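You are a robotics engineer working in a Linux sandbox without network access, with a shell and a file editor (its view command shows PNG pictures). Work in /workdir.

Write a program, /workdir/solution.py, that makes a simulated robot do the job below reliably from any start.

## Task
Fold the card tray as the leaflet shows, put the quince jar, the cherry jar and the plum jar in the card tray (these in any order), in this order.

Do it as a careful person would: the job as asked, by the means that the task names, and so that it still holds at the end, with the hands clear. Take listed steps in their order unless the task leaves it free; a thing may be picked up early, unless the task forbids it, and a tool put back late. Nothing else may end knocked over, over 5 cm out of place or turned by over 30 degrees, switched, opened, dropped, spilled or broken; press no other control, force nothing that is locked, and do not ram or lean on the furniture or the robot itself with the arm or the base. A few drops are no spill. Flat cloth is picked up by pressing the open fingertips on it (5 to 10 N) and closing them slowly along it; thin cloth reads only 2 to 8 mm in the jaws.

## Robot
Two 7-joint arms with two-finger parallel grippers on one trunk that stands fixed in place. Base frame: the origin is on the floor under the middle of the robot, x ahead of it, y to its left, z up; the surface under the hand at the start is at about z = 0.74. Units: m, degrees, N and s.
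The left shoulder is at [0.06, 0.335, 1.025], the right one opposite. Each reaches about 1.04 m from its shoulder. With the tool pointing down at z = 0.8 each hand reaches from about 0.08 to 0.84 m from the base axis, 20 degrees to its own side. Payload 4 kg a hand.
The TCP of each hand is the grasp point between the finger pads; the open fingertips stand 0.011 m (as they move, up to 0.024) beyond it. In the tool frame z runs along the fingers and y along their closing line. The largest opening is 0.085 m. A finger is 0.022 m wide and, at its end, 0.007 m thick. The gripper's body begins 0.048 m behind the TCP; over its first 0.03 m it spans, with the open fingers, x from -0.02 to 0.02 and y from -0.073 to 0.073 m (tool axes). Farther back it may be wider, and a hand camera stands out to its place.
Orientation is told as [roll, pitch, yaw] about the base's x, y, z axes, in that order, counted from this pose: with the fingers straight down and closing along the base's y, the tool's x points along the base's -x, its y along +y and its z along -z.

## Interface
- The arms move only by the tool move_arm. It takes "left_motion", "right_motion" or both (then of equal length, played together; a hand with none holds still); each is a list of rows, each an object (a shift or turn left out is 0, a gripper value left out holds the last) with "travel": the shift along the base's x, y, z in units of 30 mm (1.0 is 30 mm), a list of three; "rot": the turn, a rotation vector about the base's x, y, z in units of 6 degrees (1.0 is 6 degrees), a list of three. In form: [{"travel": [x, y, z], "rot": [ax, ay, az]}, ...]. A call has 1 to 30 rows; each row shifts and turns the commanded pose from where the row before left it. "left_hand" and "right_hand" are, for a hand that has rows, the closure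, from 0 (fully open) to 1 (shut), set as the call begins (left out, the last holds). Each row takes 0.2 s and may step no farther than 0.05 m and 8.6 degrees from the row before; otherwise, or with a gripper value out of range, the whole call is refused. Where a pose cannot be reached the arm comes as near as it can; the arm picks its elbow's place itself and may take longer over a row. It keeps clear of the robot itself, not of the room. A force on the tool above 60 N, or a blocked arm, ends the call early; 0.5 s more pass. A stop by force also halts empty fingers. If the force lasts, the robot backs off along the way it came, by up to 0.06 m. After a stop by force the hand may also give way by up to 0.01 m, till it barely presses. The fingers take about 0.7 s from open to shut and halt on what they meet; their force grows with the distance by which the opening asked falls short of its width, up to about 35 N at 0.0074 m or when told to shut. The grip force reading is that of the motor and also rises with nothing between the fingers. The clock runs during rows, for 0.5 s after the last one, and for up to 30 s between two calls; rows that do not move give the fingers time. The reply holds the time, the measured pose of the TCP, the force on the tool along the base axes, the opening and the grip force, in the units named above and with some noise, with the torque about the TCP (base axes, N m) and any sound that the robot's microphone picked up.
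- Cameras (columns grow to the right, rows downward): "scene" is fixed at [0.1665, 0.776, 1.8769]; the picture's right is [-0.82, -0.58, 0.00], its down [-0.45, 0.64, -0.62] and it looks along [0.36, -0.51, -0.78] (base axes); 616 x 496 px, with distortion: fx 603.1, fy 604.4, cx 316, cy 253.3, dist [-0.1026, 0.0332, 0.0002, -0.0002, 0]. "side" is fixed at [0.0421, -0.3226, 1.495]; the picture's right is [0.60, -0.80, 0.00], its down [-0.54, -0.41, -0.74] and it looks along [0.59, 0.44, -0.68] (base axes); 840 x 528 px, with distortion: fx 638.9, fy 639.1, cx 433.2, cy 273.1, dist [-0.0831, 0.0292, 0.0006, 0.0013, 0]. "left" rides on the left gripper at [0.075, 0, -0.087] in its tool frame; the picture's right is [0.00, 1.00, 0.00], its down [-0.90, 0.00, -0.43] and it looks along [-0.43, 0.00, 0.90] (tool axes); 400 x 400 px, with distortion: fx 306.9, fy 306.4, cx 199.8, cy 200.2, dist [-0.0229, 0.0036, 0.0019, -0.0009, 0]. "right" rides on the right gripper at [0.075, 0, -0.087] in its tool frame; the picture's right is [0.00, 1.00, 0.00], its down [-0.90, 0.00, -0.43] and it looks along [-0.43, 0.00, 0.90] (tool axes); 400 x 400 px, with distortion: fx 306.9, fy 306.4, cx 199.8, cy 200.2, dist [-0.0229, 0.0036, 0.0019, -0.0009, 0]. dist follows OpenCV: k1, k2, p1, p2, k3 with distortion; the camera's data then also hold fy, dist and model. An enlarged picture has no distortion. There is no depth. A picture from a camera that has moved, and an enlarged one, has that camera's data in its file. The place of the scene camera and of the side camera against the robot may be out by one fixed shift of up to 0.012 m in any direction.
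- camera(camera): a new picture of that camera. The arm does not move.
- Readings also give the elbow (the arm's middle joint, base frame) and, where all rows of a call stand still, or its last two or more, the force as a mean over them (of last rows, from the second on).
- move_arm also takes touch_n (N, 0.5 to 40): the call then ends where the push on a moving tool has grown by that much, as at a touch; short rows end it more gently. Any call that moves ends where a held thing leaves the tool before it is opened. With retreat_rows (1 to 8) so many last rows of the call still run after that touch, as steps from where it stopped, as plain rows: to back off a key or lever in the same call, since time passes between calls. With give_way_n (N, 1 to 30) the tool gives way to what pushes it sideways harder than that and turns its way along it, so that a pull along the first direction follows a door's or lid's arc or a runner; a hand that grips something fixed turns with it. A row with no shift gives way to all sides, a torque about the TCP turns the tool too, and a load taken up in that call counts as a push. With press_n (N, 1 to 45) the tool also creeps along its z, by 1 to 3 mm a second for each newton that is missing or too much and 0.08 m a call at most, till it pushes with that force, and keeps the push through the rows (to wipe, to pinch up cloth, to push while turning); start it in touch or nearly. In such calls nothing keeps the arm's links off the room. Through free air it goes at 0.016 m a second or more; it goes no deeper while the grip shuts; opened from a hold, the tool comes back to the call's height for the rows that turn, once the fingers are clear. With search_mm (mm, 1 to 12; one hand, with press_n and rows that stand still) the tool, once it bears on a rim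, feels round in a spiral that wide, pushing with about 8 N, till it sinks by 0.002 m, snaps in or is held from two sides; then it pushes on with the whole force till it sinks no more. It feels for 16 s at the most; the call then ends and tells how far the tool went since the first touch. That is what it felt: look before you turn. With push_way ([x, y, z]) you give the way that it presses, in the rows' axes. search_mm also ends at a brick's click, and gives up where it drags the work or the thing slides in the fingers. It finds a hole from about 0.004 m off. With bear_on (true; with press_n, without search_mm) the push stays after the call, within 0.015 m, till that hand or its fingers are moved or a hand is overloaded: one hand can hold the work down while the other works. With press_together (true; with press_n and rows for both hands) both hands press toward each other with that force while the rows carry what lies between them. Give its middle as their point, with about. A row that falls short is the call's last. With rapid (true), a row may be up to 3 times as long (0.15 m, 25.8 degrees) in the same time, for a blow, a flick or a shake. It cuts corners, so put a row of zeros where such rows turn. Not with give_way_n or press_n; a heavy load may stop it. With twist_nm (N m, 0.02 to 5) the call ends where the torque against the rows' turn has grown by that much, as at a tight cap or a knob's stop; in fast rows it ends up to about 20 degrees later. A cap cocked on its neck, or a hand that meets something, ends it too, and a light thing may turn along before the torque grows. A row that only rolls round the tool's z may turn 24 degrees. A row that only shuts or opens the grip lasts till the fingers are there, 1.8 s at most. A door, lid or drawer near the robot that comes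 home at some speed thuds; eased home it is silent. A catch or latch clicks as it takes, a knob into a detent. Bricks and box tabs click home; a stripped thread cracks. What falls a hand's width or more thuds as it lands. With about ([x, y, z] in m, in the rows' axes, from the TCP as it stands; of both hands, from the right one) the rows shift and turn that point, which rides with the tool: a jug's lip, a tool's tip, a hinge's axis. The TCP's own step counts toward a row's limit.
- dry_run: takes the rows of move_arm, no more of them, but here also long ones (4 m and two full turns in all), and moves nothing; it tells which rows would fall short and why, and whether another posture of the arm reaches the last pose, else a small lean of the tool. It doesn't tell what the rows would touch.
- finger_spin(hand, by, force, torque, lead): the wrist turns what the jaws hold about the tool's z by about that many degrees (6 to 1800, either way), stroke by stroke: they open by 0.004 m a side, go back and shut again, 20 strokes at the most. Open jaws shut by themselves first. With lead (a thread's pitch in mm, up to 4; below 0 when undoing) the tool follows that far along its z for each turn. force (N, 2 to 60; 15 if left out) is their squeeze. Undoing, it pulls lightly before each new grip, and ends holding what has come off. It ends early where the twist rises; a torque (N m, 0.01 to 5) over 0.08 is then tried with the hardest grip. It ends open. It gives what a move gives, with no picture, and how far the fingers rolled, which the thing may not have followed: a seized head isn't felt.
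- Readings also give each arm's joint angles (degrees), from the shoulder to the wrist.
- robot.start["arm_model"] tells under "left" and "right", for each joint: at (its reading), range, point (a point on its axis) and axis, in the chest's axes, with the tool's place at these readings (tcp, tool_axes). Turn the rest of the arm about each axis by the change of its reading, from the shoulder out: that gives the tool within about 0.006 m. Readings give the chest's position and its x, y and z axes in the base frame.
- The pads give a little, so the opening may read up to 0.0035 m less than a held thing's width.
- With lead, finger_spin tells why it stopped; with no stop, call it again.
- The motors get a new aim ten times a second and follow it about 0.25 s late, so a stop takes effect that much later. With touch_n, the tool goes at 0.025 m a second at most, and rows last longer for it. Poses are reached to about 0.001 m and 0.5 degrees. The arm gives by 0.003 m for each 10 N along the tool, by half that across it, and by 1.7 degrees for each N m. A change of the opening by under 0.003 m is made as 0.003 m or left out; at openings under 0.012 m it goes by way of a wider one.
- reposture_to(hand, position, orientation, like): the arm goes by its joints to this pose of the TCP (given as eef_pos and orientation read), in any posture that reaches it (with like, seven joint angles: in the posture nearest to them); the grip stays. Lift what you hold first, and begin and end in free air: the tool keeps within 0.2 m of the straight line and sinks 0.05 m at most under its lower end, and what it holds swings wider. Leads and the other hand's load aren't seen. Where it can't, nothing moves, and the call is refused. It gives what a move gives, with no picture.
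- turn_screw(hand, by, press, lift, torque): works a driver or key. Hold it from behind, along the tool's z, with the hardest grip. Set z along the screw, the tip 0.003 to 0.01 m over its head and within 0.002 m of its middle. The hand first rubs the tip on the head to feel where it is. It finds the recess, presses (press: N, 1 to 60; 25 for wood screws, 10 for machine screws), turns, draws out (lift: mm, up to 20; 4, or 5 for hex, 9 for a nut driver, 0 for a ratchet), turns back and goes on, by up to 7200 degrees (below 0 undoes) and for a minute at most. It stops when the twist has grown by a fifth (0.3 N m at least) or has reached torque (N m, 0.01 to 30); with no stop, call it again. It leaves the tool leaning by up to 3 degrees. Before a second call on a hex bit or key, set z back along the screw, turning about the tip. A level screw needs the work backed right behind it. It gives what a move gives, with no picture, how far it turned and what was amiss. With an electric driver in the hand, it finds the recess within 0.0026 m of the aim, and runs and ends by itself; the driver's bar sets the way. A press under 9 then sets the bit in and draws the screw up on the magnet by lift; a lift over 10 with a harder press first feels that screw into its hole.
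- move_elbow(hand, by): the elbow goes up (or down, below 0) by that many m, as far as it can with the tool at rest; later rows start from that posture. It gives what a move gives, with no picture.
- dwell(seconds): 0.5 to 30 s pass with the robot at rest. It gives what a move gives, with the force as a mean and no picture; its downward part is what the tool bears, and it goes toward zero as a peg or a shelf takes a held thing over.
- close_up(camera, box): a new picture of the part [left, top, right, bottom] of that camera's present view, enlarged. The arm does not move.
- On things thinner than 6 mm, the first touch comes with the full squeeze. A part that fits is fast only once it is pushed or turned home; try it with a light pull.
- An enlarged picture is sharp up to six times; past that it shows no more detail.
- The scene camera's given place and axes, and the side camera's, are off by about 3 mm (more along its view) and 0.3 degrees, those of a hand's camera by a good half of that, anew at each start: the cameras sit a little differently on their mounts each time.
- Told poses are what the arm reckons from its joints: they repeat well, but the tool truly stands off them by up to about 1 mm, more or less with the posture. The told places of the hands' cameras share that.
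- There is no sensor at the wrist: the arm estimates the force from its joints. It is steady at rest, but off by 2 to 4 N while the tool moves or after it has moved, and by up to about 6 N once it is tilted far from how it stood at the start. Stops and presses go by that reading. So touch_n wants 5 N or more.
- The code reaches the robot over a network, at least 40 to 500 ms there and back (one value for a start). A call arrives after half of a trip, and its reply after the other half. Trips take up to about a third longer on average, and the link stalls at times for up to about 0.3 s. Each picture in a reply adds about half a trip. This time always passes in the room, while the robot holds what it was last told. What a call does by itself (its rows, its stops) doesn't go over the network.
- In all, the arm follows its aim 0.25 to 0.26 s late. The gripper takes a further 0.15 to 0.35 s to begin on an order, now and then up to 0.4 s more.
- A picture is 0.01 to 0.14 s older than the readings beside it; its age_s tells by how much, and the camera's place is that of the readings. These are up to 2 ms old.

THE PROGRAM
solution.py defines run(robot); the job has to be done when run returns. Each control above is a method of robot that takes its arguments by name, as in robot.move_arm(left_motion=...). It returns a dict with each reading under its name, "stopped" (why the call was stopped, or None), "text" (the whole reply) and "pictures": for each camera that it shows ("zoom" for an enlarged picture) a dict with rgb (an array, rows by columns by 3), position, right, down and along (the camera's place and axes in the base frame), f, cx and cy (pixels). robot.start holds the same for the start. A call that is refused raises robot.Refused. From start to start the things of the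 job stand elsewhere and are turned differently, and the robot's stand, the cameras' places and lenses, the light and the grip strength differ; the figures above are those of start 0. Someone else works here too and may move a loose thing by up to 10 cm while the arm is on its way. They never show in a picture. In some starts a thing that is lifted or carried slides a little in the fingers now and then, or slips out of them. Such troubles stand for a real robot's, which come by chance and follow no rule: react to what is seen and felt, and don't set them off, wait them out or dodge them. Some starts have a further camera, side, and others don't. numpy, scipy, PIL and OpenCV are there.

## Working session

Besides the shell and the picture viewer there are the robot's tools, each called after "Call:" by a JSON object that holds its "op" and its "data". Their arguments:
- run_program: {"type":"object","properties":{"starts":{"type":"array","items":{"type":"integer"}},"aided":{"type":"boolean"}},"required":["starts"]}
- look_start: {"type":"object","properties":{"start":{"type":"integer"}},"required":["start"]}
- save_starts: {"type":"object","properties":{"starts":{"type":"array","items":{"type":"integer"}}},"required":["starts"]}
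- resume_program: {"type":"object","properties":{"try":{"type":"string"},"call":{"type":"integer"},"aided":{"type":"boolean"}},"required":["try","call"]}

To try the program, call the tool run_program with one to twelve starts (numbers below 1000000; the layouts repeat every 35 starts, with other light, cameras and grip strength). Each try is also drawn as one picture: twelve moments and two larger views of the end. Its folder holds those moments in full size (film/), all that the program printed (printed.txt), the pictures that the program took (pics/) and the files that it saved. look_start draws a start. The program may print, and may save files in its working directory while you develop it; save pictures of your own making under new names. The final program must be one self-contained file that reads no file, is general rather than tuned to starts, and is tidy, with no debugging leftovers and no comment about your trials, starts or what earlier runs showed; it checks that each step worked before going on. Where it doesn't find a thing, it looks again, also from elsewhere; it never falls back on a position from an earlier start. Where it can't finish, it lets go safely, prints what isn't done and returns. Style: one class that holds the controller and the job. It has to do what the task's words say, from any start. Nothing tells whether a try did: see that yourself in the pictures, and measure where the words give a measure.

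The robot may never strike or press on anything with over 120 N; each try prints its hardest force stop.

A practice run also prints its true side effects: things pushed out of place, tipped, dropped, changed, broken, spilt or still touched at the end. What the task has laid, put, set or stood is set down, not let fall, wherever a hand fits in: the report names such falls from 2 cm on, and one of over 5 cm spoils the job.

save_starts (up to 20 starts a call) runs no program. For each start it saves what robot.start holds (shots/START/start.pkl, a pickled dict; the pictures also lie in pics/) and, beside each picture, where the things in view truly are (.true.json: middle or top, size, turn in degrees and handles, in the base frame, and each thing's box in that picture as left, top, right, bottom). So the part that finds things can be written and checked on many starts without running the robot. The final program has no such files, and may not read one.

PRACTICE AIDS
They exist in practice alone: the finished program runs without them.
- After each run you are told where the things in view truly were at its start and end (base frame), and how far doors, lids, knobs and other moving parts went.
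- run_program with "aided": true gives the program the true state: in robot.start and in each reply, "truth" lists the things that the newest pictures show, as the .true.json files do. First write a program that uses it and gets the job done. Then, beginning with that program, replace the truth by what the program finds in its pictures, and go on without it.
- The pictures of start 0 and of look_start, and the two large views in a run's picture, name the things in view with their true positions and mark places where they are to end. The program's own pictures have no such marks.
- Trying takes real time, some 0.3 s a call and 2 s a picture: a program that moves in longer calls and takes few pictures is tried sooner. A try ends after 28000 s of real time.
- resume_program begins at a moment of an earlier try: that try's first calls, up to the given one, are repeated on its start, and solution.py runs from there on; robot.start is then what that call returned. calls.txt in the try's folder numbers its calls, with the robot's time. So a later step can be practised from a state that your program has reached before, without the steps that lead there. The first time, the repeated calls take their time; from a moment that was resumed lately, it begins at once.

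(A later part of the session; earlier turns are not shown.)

```bash
cd /workdir && cat src/30_vision.py
```

```text
    # ------------------------------------------------------------------ pictures

    def snap(self, hand):
        """A picture of the hand's camera, undistorted, with its colours as log ratios to the table's."""
        picture = self.listen(self.robot.camera(camera=hand))["pictures"][hand]
        fx, fy = picture["f"], picture.get("fy", picture["f"])
        lens = np.array([[fx, 0, picture["cx"]], [0, fy, picture["cy"]], [0, 0, 1]])
        rgb = np.asarray(picture["rgb"], np.float32)
        maps = cv2.initUndistortRectifyMap(lens, np.array(picture.get("dist", np.zeros(5))), None, lens,
                                           rgb.shape[1::-1], cv2.CV_32FC1)
        rgb = cv2.remap(rgb, *maps, cv2.INTER_LINEAR, borderMode=cv2.BORDER_REPLICATE)
        red, green, blue = np.moveaxis(np.log(cv2.GaussianBlur(rgb, (0, 0), 0.7) + 2), -1, 0)
        colour = np.dstack([green - red, blue - green, green])
        wood = (colour[..., 1] < -0.28) & (abs(colour[..., 0] + 0.1) < 0.2) & (green > 3.8)
        if wood.mean() > 0.03:
            self.table_colour[hand] = np.median(colour[wood], axis=0)
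        colour -= self.table_colour.get(hand, [-0.12, -0.43, 5.0])
        greyness = ndimage.uniform_filter(colour[..., 1] - 0.3 * np.maximum(colour[..., 0], 0), 3)
        known = (greyness < 0.2) & (colour[..., 0] > -0.3)
        return {"hand": hand, "lens": lens, "colour": colour,
                "position": np.array(picture["position"]) * 1000 - TABLE_TOP,
                "axes": np.array([picture["right"], picture["down"], picture["along"]]),
                "card": np.clip((colour[..., 0] - 0.12) / 0.3, 0, 1).astype(np.float32),
                "known": ndimage.minimum_filter(known, 3).astype(np.float32)}

    def without_jars(self, view):
        """This view with nothing known behind the jars."""
        known = view["known"].copy()
        for name, place in self.jars.items():
            radius = JAR_RADIUS + (30 if name in self.fallen else 4)
            rim = place + radius * np.transpose(cos_sin(np.arange(0, 360, 30)))
            outline = self.project(view, np.array([[*point, height] for point in rim for height in (0, JAR_HEIGHT)]))
            cv2.fillConvexPoly(known, cv2.convexHull(np.clip(outline, -9999, 9999).astype(np.int32)), 0)
        return {**view, "known": known}

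    @staticmethod
    def camera(view, state):
        """The camera's place and axes, corrected for how it sits on its mount."""
        mount = np.array([state["mount", view["hand"], index] for index in range(6)])
        axes = Rotation.from_rotvec(mount[3:], degrees=True).as_matrix() @ view["axes"]
        return view["position"] + mount[:3] @ view["axes"], axes

    def project(self, view, points):
        position, axes = self.camera(view, self.state)
        rays = (points - position) @ axes.T @ view["lens"].T
        return rays[..., :2] / np.maximum(rays[..., 2:], 1)

    def top_view(self, view, image, height=0.0, grid=MAP):
        """An image of this view, redrawn on a level grid of places at that height."""
        pixels = self.project(view, np.dstack([grid, np.full(grid.shape[:2], height)]))
        return cv2.remap(image.astype(np.float32), pixels.astype(np.float32), None, cv2.INTER_LINEAR)

    @staticmethod
    def unhidden(view):
        """Where the hand's own shut fingers leave the picture free."""
        down, right = np.indices(view["card"].shape) / len(view["card"])
        return (down < 0.55) | ((down < 0.73) & (abs(right - 0.5) > 0.16))

    # ------------------------------------------------------------------ the model of the blank

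    @staticmethod
    def blank_panels():
        """Each panel's flat outline, its cut edges, and its hinges from the outermost inward."""
        panels = []

        def add(outline, cuts, hinges, mirror):
            rim = np.array(outline, float)
            strips = []
            for index in cuts:
                start, end = rim[index], rim[(index + 1) % len(rim)]
                marks = np.linspace(start, end, int(np.linalg.norm(end - start) / 15) + 2)
                for a, b in zip(marks, marks[1:]):
                    strips.append([[*a, -1], [*b, -1], [*b, 1], [*a, 1]])
            slab = np.array([[*corner, face] for corner in rim for face in (-1, 1)])
            thickness = [1, 1, CARD / 2]
            panels.append({"slab": slab * thickness, "strips": np.reshape(strips, (-1, 4, 3)) * thickness,
                           "low": rim.min(0), "high": rim.max(0), "hinges": hinges, "mirror": (*mirror, 1, 1)})

        def band(half, start, end, taper=0.0):
            return [(half, start), (half - taper, end), (taper - half, end), (-half, start)]

        add(band(WALL_CREASE, -OUTER_CREASE, OUTER_CREASE), [], [], (1, 1))
        for across in (NEAR, FAR):
            wall, edge = (0, WALL_CREASE, ("wall", across)), WALL_CREASE + WALL_HEIGHT
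            add([(edge, -EAR_CREASE), (edge, EAR_CREASE), (WALL_CREASE, EAR_CREASE), (WALL_CREASE, -EAR_CREASE)],
                [0], [wall], (across, 1))
            for hand, side in SIDE.items():
                add(EAR_OUTLINE, range(4), [(1, EAR_CREASE, ("ear", hand, across)), wall], (across, side))
        for hand, side in SIDE.items():
            chain = [(1, INNER_CREASE, ("inner", hand)), (1, TOP_CREASE, ("top", hand)),
                     (1, OUTER_CREASE, ("outer", hand))]
            add(band(67.5, OUTER_CREASE, TOP_CREASE), [0, 2], chain[2:], (1, side))
            add(band(63.7, TOP_CREASE, INNER_CREASE), [0, 2], chain[1:], (1, side))
            add(band(63.7, INNER_CREASE, FLAP_END, 2.7), [0, 1, 2], chain, (1, side))
        return panels

    def place_panels(self, state):
        """For each panel the matrix that takes its flat coordinates to the table's."""
        floor = np.eye(4)
        floor[:3, :3], floor[:3, 3] = turn("z", state["yaw"]), (state["x"], state["y"], CARD / 2)
        matrices = []
        for panel in self.panels:
            matrix = np.eye(4)
            for axis, crease, name in panel["hinges"]:
                c, s = cos_sin(state[name])
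                hinge = np.eye(4)
                hinge[axis, [axis, 2, 3]], hinge[2, [axis, 2, 3]] = (c, -s, crease * (1 - c)), (s, c, -crease * s)
                matrix = hinge @ matrix
            matrices.append(floor * panel["mirror"] @ matrix)
        return matrices

    def visible_strips(self, view, state):
        """For each panel, which pieces of its brown cut edges this view sees."""
        matrices = self.place_panels(state)
        inverses = np.linalg.inv(matrices)
        eyes = inverses @ np.r_[self.camera(view, state)[0], 1]
        low, high = (np.array([panel[key] for panel in self.panels])[:, None] for key in ("low", "high"))
        shown = []
        for index, panel in enumerate(self.panels):
            middles, run = panel["strips"].mean(1), panel["strips"][:, 1] - panel["strips"][:, 0]
            facing = np.cross(eyes[index, :3] - middles, run)[:, 2] > 0
            points = np.c_[middles, np.ones(len(middles))] @ np.swapaxes(inverses @ matrices[index], 1, 2)
            sight = eyes[:, None] - points
            share = -points[..., 2:3] / (sight[..., 2:3] + 1e-9)
            hits = points[..., :2] + share * sight[..., :2]
            hidden = ((hits > low) & (hits < high) & (share > 0.003) & (share < 1)).all(-1)
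            shown.append(facing & ~np.delete(hidden, index, 0).any(0))
        return shown

    def draw(self, view, state, shown, shrink):
        """How much of each pixel of the shrunk picture the card's green faces would cover."""
        position, axes = self.camera(view, state)
        size = np.array(view["card"].shape) // shrink
        canvas = np.zeros(size * 3, np.uint8)
        strips = []
        for panel, matrix, seen in zip(self.panels, self.place_panels(state), shown):
            points = np.vstack([panel["slab"], panel["strips"][seen].reshape(-1, 3)])
            rays = (points @ matrix[:3, :3].T + matrix[:3, 3] - position) @ axes.T @ view["lens"].T
            pixels = (rays[:, :2] / np.maximum(rays[:, 2:], 20) + 0.5) * 3 / shrink - 0.5
            pixels = np.round(pixels * 16).astype(np.int32)
            cv2.fillConvexPoly(canvas, cv2.convexHull(pixels[:len(panel["slab"])]), 255, shift=4)
            strips.extend(pixels[len(panel["slab"]):].reshape(-1, 4, 2))
        for strip in strips:
            cv2.fillConvexPoly(canvas, strip, 0, shift=4)
        return cv2.resize(canvas, size[::-1], interpolation=cv2.INTER_AREA).astype(np.float32) / 255

    def mismatch(self, views, state, shrink, shown=None):
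        """The blurred differences between model and pictures, as one vector."""
        parts = []
        for index, view in enumerate(views):
            if shrink not in view:
                view[shrink] = [cv2.resize(image, None, fx=1 / shrink, fy=1 / shrink, interpolation=cv2.INTER_AREA)
                                for image in (view["known"], view["known"] * view["card"])]
            known, card = view[shrink]
            drawn = self.draw(view, state, shown[index] if shown else self.visible_strips(view, state), shrink)
            parts.append(cv2.GaussianBlur(drawn * known - card, (0, 0), 1.3)[::2, ::2].ravel() * 2.5)
        return np.concatenate(parts)

    def scan(self, views, name, values, shrink=2):
        """Set one number of the state to the best of these values; without evidence it stays."""
        values = np.r_[self.state[name], values]
        costs = np.array([np.sum(self.mismatch(views, {**self.state, name: value}, shrink) ** 2) for value in values])
        self.state[name] = values[np.argmin(costs + 0.2 * abs(values - values[0]))]

    def refine(self, views, spreads, shrinks=(4, 2, 1)):
        """Fit the named numbers of the state to the pictures, each held by its expected spread."""
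        names = list(spreads)
        units = np.array([0.25 if name == "yaw" or (name[0] == "mount" and name[2] > 2) else 1.2 for name in names])
        weights = 1 / np.array([spreads[name] for name in names], float) ** 2
        expected = np.array([self.state[name] for name in names])
        values = expected.copy()

        def state_at(numbers):
            return {**self.state, **dict(zip(names, numbers))}

        for shrink in shrinks:
            steps = units * shrink
            for _ in range(8):
                shown = [self.visible_strips(view, state_at(values)) for view in views]
                error = self.mismatch(views, state_at(values), shrink, shown)
                slopes = np.array([self.mismatch(views, state_at(values + change), shrink, shown) - error
                                   for change in np.diag(steps)]) / steps[:, None]
                gradient = slopes @ error + weights * (values - expected)
                change = -np.linalg.solve(slopes @ slopes.T + np.diag(weights), gradient)
                trials = [values + change * share for share in (0, 0.5, 1, 2, 4)]
                costs = [np.sum(self.mismatch(views, state_at(trial), shrink, shown) ** 2)
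                         + weights @ (trial - expected) ** 2 for trial in trials]
                values, last = trials[np.argmin(costs)], values
                if np.max(abs(values - last) / steps) < 0.25:
                    break
        self.state = state_at(values)

    def misfit(self, views):
        """The area in which model and pictures clearly disagree, as a share of the model's.

        Green patches that lie apart from the model, like the print on the leaflet, don't count.
        """
        covered = wrong = 0.0
        for view in views:
            drawn = self.draw(view, self.state, self.visible_strips(view, self.state), 1)
            joined = ndimage.binary_propagation(drawn > 0, mask=(drawn > 0) | (view["card"] * view["known"] > 0.6))
            near = ndimage.maximum_filter(drawn, 61) > 0
            differ = (abs(drawn - view["card"]) * view["known"] > 0.6) & joined & near
            covered += (drawn * view["known"]).sum()
            wrong += ndimage.binary_opening(differ, np.ones((3, 3))).sum()
        return wrong / covered if covered > 3000 else 1.0

    def locate_blank(self, views):
        """Search the whole table for the blank, in the shape that it is known to have."""
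        evidence = sum(self.top_view(view, (2 * view["card"] - 1) * view["known"]) for view in views)
        evidence = np.clip(evidence, -1, 1)[::3, ::3]
        best = -np.inf
        for yaw in range(-60, 61, 3):
            outline = np.zeros((101, 101), np.float32)
            for panel, matrix in zip(self.panels, self.place_panels({**self.state, "x": 0, "y": 0, "yaw": yaw})):
                corners = (panel["slab"] @ matrix[:3, :3].T + matrix[:3, 3])[:, 1::-1] / (3 * MAP_CELL) + 50
                cv2.fillConvexPoly(outline, cv2.convexHull(np.round(corners).astype(np.int32)), 1)
            score = cv2.filter2D(evidence, -1, outline, borderType=cv2.BORDER_CONSTANT)
            if score.max() > best:
                best = score.max()
                x, y = MAP[::3, ::3][np.unravel_index(score.argmax(), score.shape)]
                found = {"x": x, "y": y, "yaw": float(yaw)}
        self.state.update(found)

    def free_creases(self):
        """The creases that no locked end holds square."""
        return [name for name in self.state if name[0] in CREASES
                and not (self.locked if name[0] == "wall" else name[1] in self.locked)]

    def likely_shapes(self):
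        """The noted state, and the same with each bent but unlocked flap shut or sprung open."""
        shapes = [self.state]
        for hand in set(SIDE) - self.locked:
            if self.state["top", hand] + self.state["inner", hand] > 60:
                shapes += [{**self.state, ("outer", hand): outer, ("top", hand): top, ("inner", hand): inner}
                           for outer, top, inner in ROLLED_SHAPES]
        return shapes

    def fit_tray(self, views, changed=None):
        """Update the tray's place and creases; changed maps the creases just worked to their ranges.

        If the fit leaves a misfit, the other bent creases are searched too, and then the whole table.
        Each time that even this fails, the best fit is allowed a little more misfit from then on.
        """
        views = [self.without_jars(view) for view in views]
        before = min(self.likely_shapes(), key=lambda state: np.sum(self.mismatch(views, state, 2) ** 2))
        bent = {name: (max(before[name] - 28, 0), before[name] + 28)
                for name in self.free_creases() if abs(before[name]) > 5}
        play = {("wall", wall): 2 for wall in (NEAR, FAR) if self.locked}
        changed, fits = changed or {}, []
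        for lost, ranges in itertools.product((False, True), (changed, {**bent, **changed})):
            self.state = dict(before)
            place = {"x": 0.4, "y": 0.4, "yaw": 0.2} if self.holds and not lost else {"x": 20, "y": 20, "yaw": 5}
            if lost:
                self.locate_blank(views)
            for sweep in range(2):
                if sweep or lost:
                    self.refine(views, place, (4,))
                for name, (low, high) in ranges.items():
                    self.scan(views, name, np.arange(low, high + 1, 4.0))
            self.refine(views, {**place, **play, **dict.fromkeys(bent, 4), **dict.fromkeys(ranges, 12)})
            fits.append((self.misfit(views), self.state))
            if min(misfit for misfit, _ in fits) < (0.004 if len(fits) == 1 else 0.01):
                break
        misfit, state = min(fits, key=lambda fit: fit[0])
        if misfit > self.allowed_misfit:
            self.state, self.allowed_misfit = before, min(self.allowed_misfit + 0.005, 0.05)
            return False
        self.state = state
        return True

    # ------------------------------------------------------------------ jars and table

    def spot_jar(self, name, views):
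        """Where this jar's round lid, its brightest part in its own colour, shows best at a standing jar's height."""
        reach = int(LID_RADIUS * 1.4 / MAP_CELL)
        radius = np.hypot(*np.mgrid[-reach:reach + 1, -reach:reach + 1]) * MAP_CELL
        disc = np.clip((LID_RADIUS - radius) / MAP_CELL + 0.5, 0, 1)
        ring = np.clip((LID_RADIUS * 1.35 - radius) / MAP_CELL, 0, 1) - disc
        kernel = (disc / disc.sum() - 0.6 * ring / ring.sum()).astype(np.float32)
        sightings = []
        for view in views:
            tinted = self.tinted(name, view)
            if tinted.sum() < 200:
                continue
            brightness = view["colour"] @ ([0, 1, 1] if name == "plum" else [-1, 0, 1])
            lid = tinted * np.clip((brightness - np.percentile(brightness[tinted], 75)) / 0.15 + 2, 0, 1)
            score = cv2.GaussianBlur(cv2.filter2D(self.top_view(view, lid, JAR_HEIGHT), -1, kernel), (0, 0), 1)
            if score.max() > 0.7:
                peak = np.maximum(score - (score.max() - 0.06), 0)
                sightings.append((score.max(), np.tensordot(peak, MAP, 2) / peak.sum()))
        return max(sightings, key=lambda sighting: sighting[0])[1] if sightings else None

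    def lid_at(self, hand, place):
        """Whether a new picture shows a lid at this place; it may lie in the hand's shadow."""
        view = self.snap(hand)
        offsets = np.moveaxis(np.mgrid[-22:23:2, -22:23:2], 0, -1)
        tinted = (view["colour"][..., 0] < -0.12) | (view["colour"][..., 1] > 0.6)
        cover = self.top_view(view, tinted, JAR_HEIGHT, place + offsets)
        return cover[np.linalg.norm(offsets, axis=-1) < 22].mean() > 0.78

    @staticmethod
    def tinted(name, view):
        """The pixels that have this jar's colour."""
        green, blue = view["colour"][..., 0], view["colour"][..., 1]
        tests = {"quince": (green < -0.2) & (blue < 0.1), "cherry": (green < -0.45) & (blue >= 0.1) & (blue < 0.7),
                 "plum": (green < 0.02) & (blue > 0.65)}
        return ndimage.binary_opening(tests[name], np.ones((5, 5)))

    def note_jars(self, views):
        """Note the places of the jars that these views show; returns their names."""
        found = {name: place for name in JARS if (place := self.spot_jar(name, views)) is not None}
        self.jars.update(found)
        self.fallen -= set(found)
        return set(found)

    def note_fallen(self, name, views):
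        """Note roughly where the colour of a jar that shows no upright lid lies on the table."""
        evidence = sum(self.top_view(view, self.tinted(name, view), JAR_RADIUS) for view in views)
        evidence = ndimage.gaussian_filter(evidence * (self.bare & (self.clearance > 10)), 8)
        if evidence.max() < 0.15:
            return False
        self.jars[name] = MAP[np.unravel_index(evidence.argmax(), evidence.shape)]
        self.fallen.add(name)
        return True

    def match_fallen(self, view, place):
        """The best match for a lying jar near this place, as (score, bearing of its lid, its middle)."""
        offsets = np.moveaxis(np.mgrid[-90:91, -90:91], 0, -1)
        green, blue = view["colour"][..., 0], view["colour"][..., 1]
        strength = self.top_view(view, np.hypot(green, blue) * (green < 0.08), 38, place + offsets)
        strength = np.minimum(strength / max(np.percentile(strength[40:-40, 40:-40], 96), 0.3), 1)
        matches = []
        for heading in range(0, 360, 4):
            along, across = np.moveaxis(self.in_frame(offsets[32:-32, 32:-32], np.array([0, 0, heading])), -1, 0)
            kernel = np.zeros(along.shape, np.float32)
            for weight, (low, high), (inner, outer) in LYING_PATTERN:
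                band = (along > low) & (along < high) & (abs(across) >= inner) & (abs(across) < outer)
                kernel[band] += weight / band.sum()
            score = cv2.filter2D(strength, -1, kernel, borderType=cv2.BORDER_CONSTANT)[40:-40, 40:-40]
            offset = offsets[40:-40, 40:-40][np.unravel_index(score.argmax(), score.shape)]
            matches.append((score.max(), heading, place + offset))
        return max(matches, key=lambda match: match[0])

    def map_table(self, views):
        """Find the table's front edge, its bare top, and how far each place is from tall things."""
        bare, seen = np.zeros((2, *MAP.shape[:2]), bool)
        edges = []
        for view in views:
            wood = (abs(view["colour"][..., 0]) < 0.14) & (view["colour"][..., 1] < 0.15)
            wood = ndimage.binary_opening(self.top_view(view, ndimage.median_filter(wood, 3)) > 0.5, np.ones((5, 5)))
            free = self.top_view(view, self.unhidden(view)) > 0.99
            bare, seen = bare | wood, seen | free
            fronts = np.argmax(wood, axis=0)
            fronts = MAP[fronts[wood.any(0) & free[np.maximum(fronts - 4, 0), np.arange(len(fronts))]], 0, 0]
            fronts = fronts[fronts < view["position"][0] - 30]
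            if len(fronts) > 50:
                edges.append(np.percentile(fronts, 25) - MAP_CELL)
        if len(edges) < 2:
            return False
        self.table_edge = np.median(edges)
        loose = self.on_blank(MAP, self.frame(), 15)
        for place in self.jars.values():
            loose |= np.linalg.norm(MAP - place, axis=-1) < 2 * JAR_RADIUS
        self.bare = bare | loose
        tall = seen & ~self.bare & (MAP[..., 0] > self.table_edge + 10)
        tall = ndimage.binary_opening(tall, np.ones((15, 15)))
        self.clearance = ndimage.distance_transform_edt(~tall) * MAP_CELL
        return True

    def room_at(self, places):
        """The distance from these places to the nearest tall thing or side of the table."""
        cells = np.clip(np.round((places[..., :2] - MAP[0, 0]) / MAP_CELL), 0, np.array(MAP.shape[:2]) - 1).astype(int)
        return self.clearance[cells[..., 0], cells[..., 1]]

    def frame(self):
        return np.array([self.state["x"], self.state["y"], self.state["yaw"]])

    @staticmethod
    def in_frame(places, frame):
        """Places as distances (across, along) from the middle of a tray that lies so."""
        return (places - frame[:2]) @ turn("z", frame[2])[:2, :2]

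    def on_blank(self, places, frame, margin):
        across, along = np.moveaxis(abs(self.in_frame(places, frame)) - margin, -1, 0)
        return ((across < WALL_CREASE + WALL_HEIGHT) & (along < TOP_CREASE)) | ((across < 68) & (along < FLAP_END))

    def upright(self, hand, x, y, height, yaw=0.0):
        """The shut hand pointing down at a place of the base frame; it leans only where its reach demands."""
        rotation = turn("z", SIDE[hand] * max(yaw, -5)) @ TOOL_DOWN
        lean = np.clip((12 - self.spare_reach(hand, *self.tip_at((x, y, height), rotation))) / 5, 0, 20)
        return self.tip_at((x, y, height + 12 * cos_sin(lean)[1]), turn("y", -lean) @ rotation)

    def overhead(self, hand, across, along, height, yaw=0.0):
        """The shut hand in the air over this place of the tray, turned with it as far as the wrist allows."""
        x, y = turn("z", self.state["yaw"])[:2, :2] @ [across, SIDE[hand] * along] + self.frame()[:2]
        return self.upright(hand, x, y, height, yaw + SIDE[hand] * self.state["yaw"])

    def survey(self):
        """Look the table over from above until its edge, the blank and all jars are found.

        A jar that shows no upright lid from any of the stations may have fallen over.
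        """
        rounds = [[(390, 170, 0), (590, 170, 90), (590, 410, 90)],
                  [(620, 300, 20), (600, 110, 0), (440, 450, 60)],
                  [(640, 520, 70), (690, 400, 0), (700, 190, 0), (450, 280, 30)]]
        views = []
        unsure = dict.fromkeys(self.free_creases(), (0, 104)) if self.calibrated else {}
        self.take_posture()
        for stations in rounds:
            for x, y, yaw in stations:
                self.move({hand: [self.upright(hand, x, side * y, 320, yaw)] for hand, side in SIDE.items()},
                          widths=dict.fromkeys(SIDE, 0))
                views += [self.snap(hand) for hand in SIDE]
            missing = set(JARS) - self.note_jars(views)
            if missing and stations is not rounds[-1]:
                continue
            if self.bare is not None:
                missing = {name for name in missing if not self.note_fallen(name, views)}
            self.jars = {name: place for name, place in self.jars.items() if name not in missing}
            if self.fit_tray(views, unsure) and (self.bare is not None or self.map_table(views)):
                self.lost = False
                return
        raise RuntimeError("the table's edge or the blank is not to be found")

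    def calibrate(self):
        """Learn how the cameras sit on their mounts from views of the flat blank at two turns."""
        views = []
        for station in ((-90, 150, 270, 0), (0, 170, 200, 90), (-60, 150, 170, 20)):
            self.move({hand: [self.overhead(hand, *station)] for hand in SIDE}, widths=dict.fromkeys(SIDE, 0))
            views += [self.snap(hand) for hand in SIDE]
        if not self.fit_tray(views):
            raise RuntimeError("the blank is not where it was seen")
        spreads = {("mount", hand, index): 2.0 if index < 3 else 0.2 for hand in SIDE for index in range(6)}
        self.refine([self.without_jars(view) for view in views], {"x": 20, "y": 20, "yaw": 5, **spreads}, (2, 1))
        self.calibrated = True

    def look(self, hand, changed=None):
        """Fit the tray to views of this hand's end of it, with further views if they don't match."""
        views = []
        self.rise(hand)
        for stations in (((0, 140, 220, 90), (-70, 180, 270, 0)), ((-30, 250, 310, 45), (-130, 140, 310, 0))):
            for station in stations:
                self.go(hand, self.overhead(hand, *station), width=0)
                views.append(self.snap(hand))
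            standing = self.note_jars(views)
            if self.fit_tray(views, changed):
                if self.holds and np.any(abs(self.frame() - self.held_at) > [12, 12, 6]):
                    raise RuntimeError("the tray has moved from under the hand that holds it")
                self.settle(hand)
                if len(self.locked) < 2 and any(self.in_the_way(self.jars[name], -10) for name in standing):
                    raise RuntimeError("a jar has been moved into the way")
                return standing
        raise RuntimeError("the tray is not where it was, or not in the shape it should have")
```

```bash
cd /workdir && cat src/40_fold.py
```

```text
    # ------------------------------------------------------------------ working on the tray

    def tool(self, hand, across, along, height, lean=0.0, yaw=0.0, width=0.0, offset=0.0):
        """The pose with the fingertips at this place of the tray; the wrist leans to the hand's end."""
        side, axes = SIDE[hand], turn("z", self.state["yaw"])
        point = axes @ [across, side * along, height] + [self.state["x"], self.state["y"], 0]
        rotation = axes @ turn("x", -side * lean) @ turn("z", side * yaw) @ TOOL_DOWN
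        return self.tip_at(point, rotation, width, side * offset)

    def pushing(self, hand, pose, across=0.0, along=0.0, down=0.0, width=0.0):
        """The command for pushing from this pose with a force given in the tray's axes."""
        return self.loaded(hand, pose, turn("z", self.state["yaw"]) @ [across, SIDE[hand] * along, -down], width)

    def expect(self, **angles):
        """Note the angles at which all creases of these kinds should now stand."""
        self.state.update({name: float(angles[name[0]]) for name in self.state if name[0] in angles})

    def rise(self, *hands, height=150.0):
        """Let go of any hold slowly and lift these hands straight up, clear of tray and jars."""
        for hand in hands:
            if hand in self.holds:
                position, rotation = self.holds.pop(hand)
                self.go(hand, (position, rotation), (position + [0, 0, 25], rotation), step=5)
            position, rotation = self.aim[hand]
            missing = height - (position + rotation[:, 2] * self.finger_length(0))[2]
            if missing > 1:
                self.go(hand, (position + [0, 0, missing], rotation), step=30)

    def stand_by(self, hand):
        self.rise(hand)
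        self.go(hand, self.overhead(hand, -40, 220, 170), width=0)

    def descend(self, hand, *waypoints, touch=14):
        """Lower a hand through what should be free air, feeling for anything that is there after all."""
        if self.go(hand, *waypoints, step=8, touch=touch):
            raise RuntimeError(f"something is in the way of the {hand} hand")

    def hold(self, hand, across, along, lean, height=CARD, force=35.0):
        """Pin the card to the table with the shut fingers."""
        def spot(above):
            return self.tool(hand, across, along, height + above + 7 * cos_sin(lean)[1], lean)

        self.rise(hand)
        self.go(hand, spot(140 - height), spot(90 - height), width=0)
        self.settle(hand)
        self.descend(hand, spot(8), touch=10)
        self.holds[hand], self.held_at = spot(0), self.frame()
        self.go(hand, spot(0), self.pushing(hand, spot(0), down=force), step=5, pause=1)
        if self.force(hand)[2] < force / 2:
            raise RuntimeError("the hand that is to hold the card has not met it")

    def hold_floor(self, hand):
        """Hold the tray by its floor, so that the other hand can work at its own end."""
        if hand not in self.holds:
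            self.stand_by(OTHER[hand])
            self.hold(hand, 0, 35, 10)

    def work_frame(self):
        """Where the blank is folded: square to the table's edge, and within reach of both hands."""
        return np.array([self.table_edge + WORK_FROM_EDGE, WORK_ASIDE, 0.0])

    def notch(self, hand, frame, gap=0.0):
        """Where this hand's fingertips fit into a corner between end flap and ear; the two lie diagonally."""
        across = SIDE[hand] * np.copysign(63.7 + 12.7 + gap, self.state["yaw"])
        return turn("z", frame[2])[:2, :2] @ [across, SIDE[hand] * (181.5 + 12.7 + gap)] + frame[:2]

    def slide_blank(self):
        """Catch the flat blank by two opposite corners and slide it to where it is folded."""
        start, goal = self.frame(), self.work_frame()

        def corners(share, height, gap, down=0.0):
            frame = start + (goal - start) * share
            poses = {hand: self.upright(hand, *self.notch(hand, frame, gap), height, 45 + side * frame[2])
                     for hand, side in SIDE.items()}
            return {hand: self.loaded(hand, pose, (0, 0, -down)) for hand, pose in poses.items()}

        def follow(stations, **options):
            return self.move({hand: [station[hand] for station in stations] for hand in SIDE}, **options)

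        self.rise(*SIDE)
        follow([corners(0, 150, 6), corners(0, 90, 6)], widths=dict.fromkeys(SIDE, 0))
        self.settle(*SIDE)
        if self.misfit([self.without_jars(self.snap(hand)) for hand in SIDE]) > 0.03:
            raise RuntimeError("the blank has been moved")
        if follow([corners(0, 8, 6)], step=8, touch=12):
            raise RuntimeError("something is in the way of the hands that are to slide the blank")
        follow([corners(0, 0, 6, 2), corners(0, 0, 1, 2)], step=4, pause=1)
        count = int(max(np.linalg.norm((goal - start)[:2]) / 8, abs(start[2]) / 2, 2))
        follow([corners(share, 0, 1, 2) for share in np.linspace(0, 1, count)], step=14, pause=1)
        follow([corners(1, 1, 5), corners(1, 15, 6)], step=5)
        self.state.update(zip(("x", "y", "yaw"), goal))
        self.rise(*SIDE)

    def break_wall_crease(self, hand, wall):
        """Give a flat long wall its first bend: pin it, and lever the rest of the blank up by its other edge.

        The finger gets its purchase where that edge overhangs the table, or already stands up.
        """
        helper, side = OTHER[hand], -wall
        self.stand_by(hand)
        self.hold(helper, 100 if wall == FAR else -86, 25, 30)
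        self.look(hand)
        c, s = cos_sin(max(self.state["wall", side], 0))
        run, lift = 2 * WALL_CREASE + WALL_HEIGHT * c, WALL_HEIGHT * s
        radius, rest = np.hypot(run, lift), np.degrees(np.arctan2(lift, run))
        depth, squeeze = (14, 12) if side == NEAR else (lift - 1.5, 8)

        def finger(distance, height):
            return self.tool(hand, side * (distance - WALL_CREASE + 11), 20, height)

        def arc(angle, force=squeeze, gap=0.0):
            c, s = cos_sin(angle + rest)
            raising = 2.2 * min(1, angle / 15)
            pose = finger((radius - 0.5 + gap) * c, radius * s - depth)
            return self.pushing(hand, pose, wall * (force * c + raising * s), 0, force * s - raising * c)

        self.go(hand, finger(run - 20, 130), finger(run + 7, lift + 40), finger(run + 7, lift + 15))
        if self.go(hand, finger(run + 7, lift - depth), step=5, touch=14):
            raise RuntimeError("the finger did not get past the blank's edge")
        brace = self.pushing(helper, self.holds[helper], side * squeeze * 0.4, 0, 35)
        self.move({hand: [arc(0)], helper: [brace]}, step=4, pause=1)
        angles = np.r_[np.linspace(0, 15, 11), np.linspace(17, 48, 14), np.linspace(48, 20, 15)]
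        self.go(hand, *map(arc, angles), step=10)
        self.move({hand: [arc(20, 0, gap=15)], helper: [self.pushing(helper, self.holds[helper], down=20)]}, step=5)
        self.go(hand, finger(run + 5, 115), finger(run - 30, 150))
        self.rise(helper)
        self.stand_by(helper)
        self.state["wall", wall] = 20.0
        self.look(hand, {("wall", wall): (0, 50), ("wall", side): (0, 60)})

    def raise_wall(self, hand, wall):
        """Push a long wall up and far over, so that it springs back to about upright."""
        rest, most = self.state["wall", wall], 133

        def finger(distance, height, along=20):
            return self.tool(hand, wall * (WALL_CREASE + distance + 11), along, height)

        def push(angle, share=1.0):
            c, s = cos_sin(angle)
            if angle < 90:
                pose = finger(WALL_HEIGHT * c + 1.5 * s, max(4, WALL_HEIGHT * s - 13))
                return self.pushing(hand, pose, -wall * share * 390 / (WALL_HEIGHT * s + 20 * c))
            return self.pushing(hand, finger(50 * c + 1.5 * s, 1.5 + 50 * s), -wall * 7 * s * share, 0, -7 * c * share)

        c, s = cos_sin(rest)
        outside = WALL_HEIGHT * c + 10
        self.go(hand, finger(outside, 130, 140), finger(outside, 130), finger(outside, max(4, WALL_HEIGHT * s - 13)))
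        self.go(hand, *map(push, np.arange(rest, most + 1, (most - rest) / 20)), step=8, pause=16)
        self.go(hand, *(push(angle, (angle - 85) / (most - 85)) for angle in np.linspace(most, 85, 9)),
                finger(14, 52), finger(28, 52), step=6)
        self.go(hand, finger(32, 130), finger(32, 130, 140))
        self.state["wall", wall] = 73.0

    def fold_ear(self, hand, wall):
        """Sweep an ear round with the side of the shut fingers, far past square."""
        def sweep(angle, height=35.0, gap=0.0):
            c, s = cos_sin(angle)
            across = WALL_CREASE - 44 * s + (1.5 + gap) * c + 11 * np.clip(4 * c, -1, 1)
            along = EAR_CREASE + 44 * c + (1.5 + gap) * s + 12.5 * np.clip(4 * s, -1, 1)
            return self.tool(hand, wall * across, along, height)

        rest = max(self.state["ear", hand, wall] - 10, 0)
        gap = 12 + 30 * cos_sin(min(self.state["wall", wall], 90))[0]
        self.go(hand, sweep(rest, 130, gap), sweep(rest, 90, gap))
        self.descend(hand, sweep(rest, gap=gap))
        self.go(hand, *map(sweep, np.linspace(rest, 142, 18)), step=10, pause=18)
        self.go(hand, *map(sweep, np.linspace(142, 80, 10)), sweep(75, gap=5), sweep(65, gap=12), step=6)
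        self.go(hand, sweep(65, 130, 12))
        self.state["ear", hand, wall] = 74.0

    def curl_flap(self, hand):
        """Bend the flat end flap's last panel up by its tab, so that a finger fits under it."""
        def finger(along, height):
            return self.tool(hand, 34, along + 7, height)

        def arc(angle, force=12.0, down=0.0, gap=0.0):
            c, s = cos_sin(angle)
            raising = 2.2 * min(1, angle / 30)
            pose = finger(190 + (66.5 + gap) * c, (66.5 + gap) * s)
            return self.pushing(hand, pose, 0, -force * c - raising * s, force * s - raising * c + down)

        self.go(hand, finger(268, 130), finger(267, 90))
        self.descend(hand, finger(265, 10))
        self.go(hand, self.pushing(hand, finger(261, 0), down=3), arc(0, down=3), step=4, pause=2)
        self.go(hand, *map(arc, np.linspace(0, 60, 15)), step=7, pause=10)
        self.go(hand, arc(60, 3), arc(40, 0, gap=3), arc(30, 0, gap=20), step=8)
        self.state["inner", hand] = 25.0
        self.look(hand, {("inner", hand): (0, 60)})

    def finger_edge(self, hand, along, height, lean=0.0):
        """The pose with the inner edge of the shut fingertips at this place over the tray's axis."""
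        return self.tool(hand, 0, along, height, lean, offset=-7)

    def behind_flap(self, hand, angle, radius=None, lean=None, gap=0.0):
        """The pose with the fingertips behind the end flap, at this bearing from its root."""
        radius = np.interp(angle, [5, 45, 110], [111, 105, 102]) if radius is None else radius
        lean = np.interp(angle, [40, 110], [35, 5]) if lean is None else lean
        c, s = cos_sin(angle)
        return self.finger_edge(hand, OUTER_CREASE + radius * c + gap, CARD / 2 + radius * s, lean)

    def get_behind_flap(self, hand):
        """Come in low from outside, under the flap's curled end; returns the bearing reached."""
        bearing = max(self.state["outer", hand] - 15, 5)
        along = OUTER_CREASE + 111 * cos_sin(bearing)[0] + 26
        height = CARD / 2 + 111 * cos_sin(bearing)[1]
        self.go(hand, self.finger_edge(hand, along + 5, 150, 20),
                self.finger_edge(hand, along + 5, max(height + 25, 85), 35))
        self.descend(hand, self.finger_edge(hand, along + 5, height + 25, 35),
                     self.finger_edge(hand, along, height, 35))
        self.go(hand, self.behind_flap(hand, bearing), step=7)
        return bearing

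    def raise_flap(self, hand):
        """Swing the end flap up against the ears; it springs back to about half way."""
        bearing = self.get_behind_flap(hand)
        self.go(hand, *(self.behind_flap(hand, angle) for angle in np.linspace(bearing, 116, 20)), step=12, pause=15)
        self.go(hand, *(self.behind_flap(hand, angle) for angle in np.linspace(116, 60, 11)),
                self.behind_flap(hand, 55, gap=25), step=12)
        self.state["outer", hand] = 48.0
        self.look(hand, {("outer", hand): (0, 80), ("inner", hand): (0, 60)})

    def draw_walls_in(self, hand):
        """Press on both ears at this end and draw them together, till the long walls stand just short of upright.

        Leaning out, the walls would lift their ears under an end's top strip; leaning in, they would
        bar its way. The press stays light, since open fingers curl inward under more.
        """
        def on_ears(along, height, width=FULL_OPEN):
            return self.tool(hand, 0, along, height, yaw=90, width=width)

        grip = np.clip(60 + 1.6 * ((self.state["wall", NEAR] + self.state["wall", FAR]) / 2 - 72), 54, 76)
        self.rise(hand, height=170)
        self.go(hand, on_ears(100, 170), on_ears(100, 90), width=FULL_OPEN)
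        self.settle(hand)
        self.go(hand, on_ears(131, 82), step=15)
        self.go(hand, self.pushing(hand, on_ears(131, 67), down=8, width=FULL_OPEN),
                self.pushing(hand, on_ears(121, 67), along=-2, down=10, width=FULL_OPEN), step=4)
        for width, height in np.linspace((FULL_OPEN, 67), (grip, 61.5), 3)[1:]:
            self.go(hand, self.pushing(hand, on_ears(121, height, width), down=12, width=width), width=width, pause=2)
        self.holds[hand], self.held_at = on_ears(121, 63, grip), self.frame()
        self.expect(wall=89, ear=87)

    def leave_ears(self, hand):
        position, rotation = self.holds.pop(hand)
        self.go(hand, (position, rotation), (position + [0, 0, 12], rotation), step=4)
        self.go(hand, self.tool(hand, 0, 95, 90, yaw=90), self.tool(hand, 0, 95, 170, yaw=90), step=20)

    def break_top_crease(self, hand):
        """Stand the flap up against the ears and bend its narrow top strip over them."""
        bearing = self.get_behind_flap(hand)
        self.go(hand, *(self.behind_flap(hand, angle) for angle in np.linspace(bearing, 90, 11)), step=15)
        self.go(hand, self.behind_flap(hand, 88, 92, 10), self.behind_flap(hand, 86, 75.5, 5),
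                self.behind_flap(hand, 93, 75.5, 0), step=6, pause=1)
        for angle in np.linspace(15, 62, 5):
            (c, s), force = cos_sin(angle), min(10, angle / 3.2)
            pose = self.finger_edge(hand, 122.2 - 14.5 * s, 63 + 14.5 * c)
            self.go(hand, self.pushing(hand, pose, 0, -force * c, force * s), step=3)
        for along, height, inward, down in ((112, 68, 5, 12), (111, 66.5, 4, 15), (111, 65, 3, 18), (111, 64.5, 1, 24)):
            pose = self.pushing(hand, self.finger_edge(hand, along, height), 0, -inward, down)
            self.go(hand, pose, step=3, pause=15 * (down > 20))
        way_out = (111, 68), (115, 74), (135, 78), (175, 75), (190, 110)
        self.go(hand, *(self.finger_edge(hand, *place) for place in way_out), step=6)
        self.state.update({("outer", hand): 50.0, ("top", hand): 55.0, ("inner", hand): 27.0})
        self.look(hand, {("outer", hand): (20, 80), ("inner", hand): (0, 80)})

    def roll_end(self, hand):
        """Take the flap between the fingers and pinch it shut low down, so that its tabs reach their slots.

        The outer pad goes a little past the wall's place, which is sure to bring the wall home against the ears.
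        True if the end is then seen to stay shut.
        """
        def outer_pad(along, height, lean=0.0, width=54.0):
            return self.tool(hand, 0, along, height, lean, width=width, offset=width / 2)

        self.go(hand, outer_pad(205, 150, 30), outer_pad(205, 95, 30), width=54, pause=2)
        sweep = [(182, 68, 30), (168, 48, 30), (152, 51, 30), (138, 53, 30), (123, 54, 30),
                 (121.5, 51, 20), (121.5, 45, 0)]
        self.go(hand, *(outer_pad(*place) for place in sweep), step=8)
        for width, height in ((51, 30), (45, 22), (38, 15), (30, 10), (24, 9), (19, 9), (15, 9), (11, 9), (8, 9)):
            lean = -4 * (width < 35)
            self.go(hand, outer_pad(122.5 - 38 * cos_sin(lean)[1], height, lean, width), width=width, step=3, pause=2)
        for width, height in ((14, 9), (26, 9), (50, 12), (66, 16), (82, 22)):
            self.go(hand, outer_pad(124.5 + 0.2 * width, height, 0, width), width=width, pause=2)
        self.go(hand, outer_pad(141, 150, 0, 82), step=15)
        self.look(hand, {("outer", hand): (30, 90)})
        return self.state["outer", hand] > 84 and self.state["top", hand] + self.state["inner", hand] > 150

    def press_end(self, hand):
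        """Press on a rolled end, which drives its tabs home, and keep holding the tray there."""
        self.hold(hand, 0, 119, 0, height=66, force=28)
```

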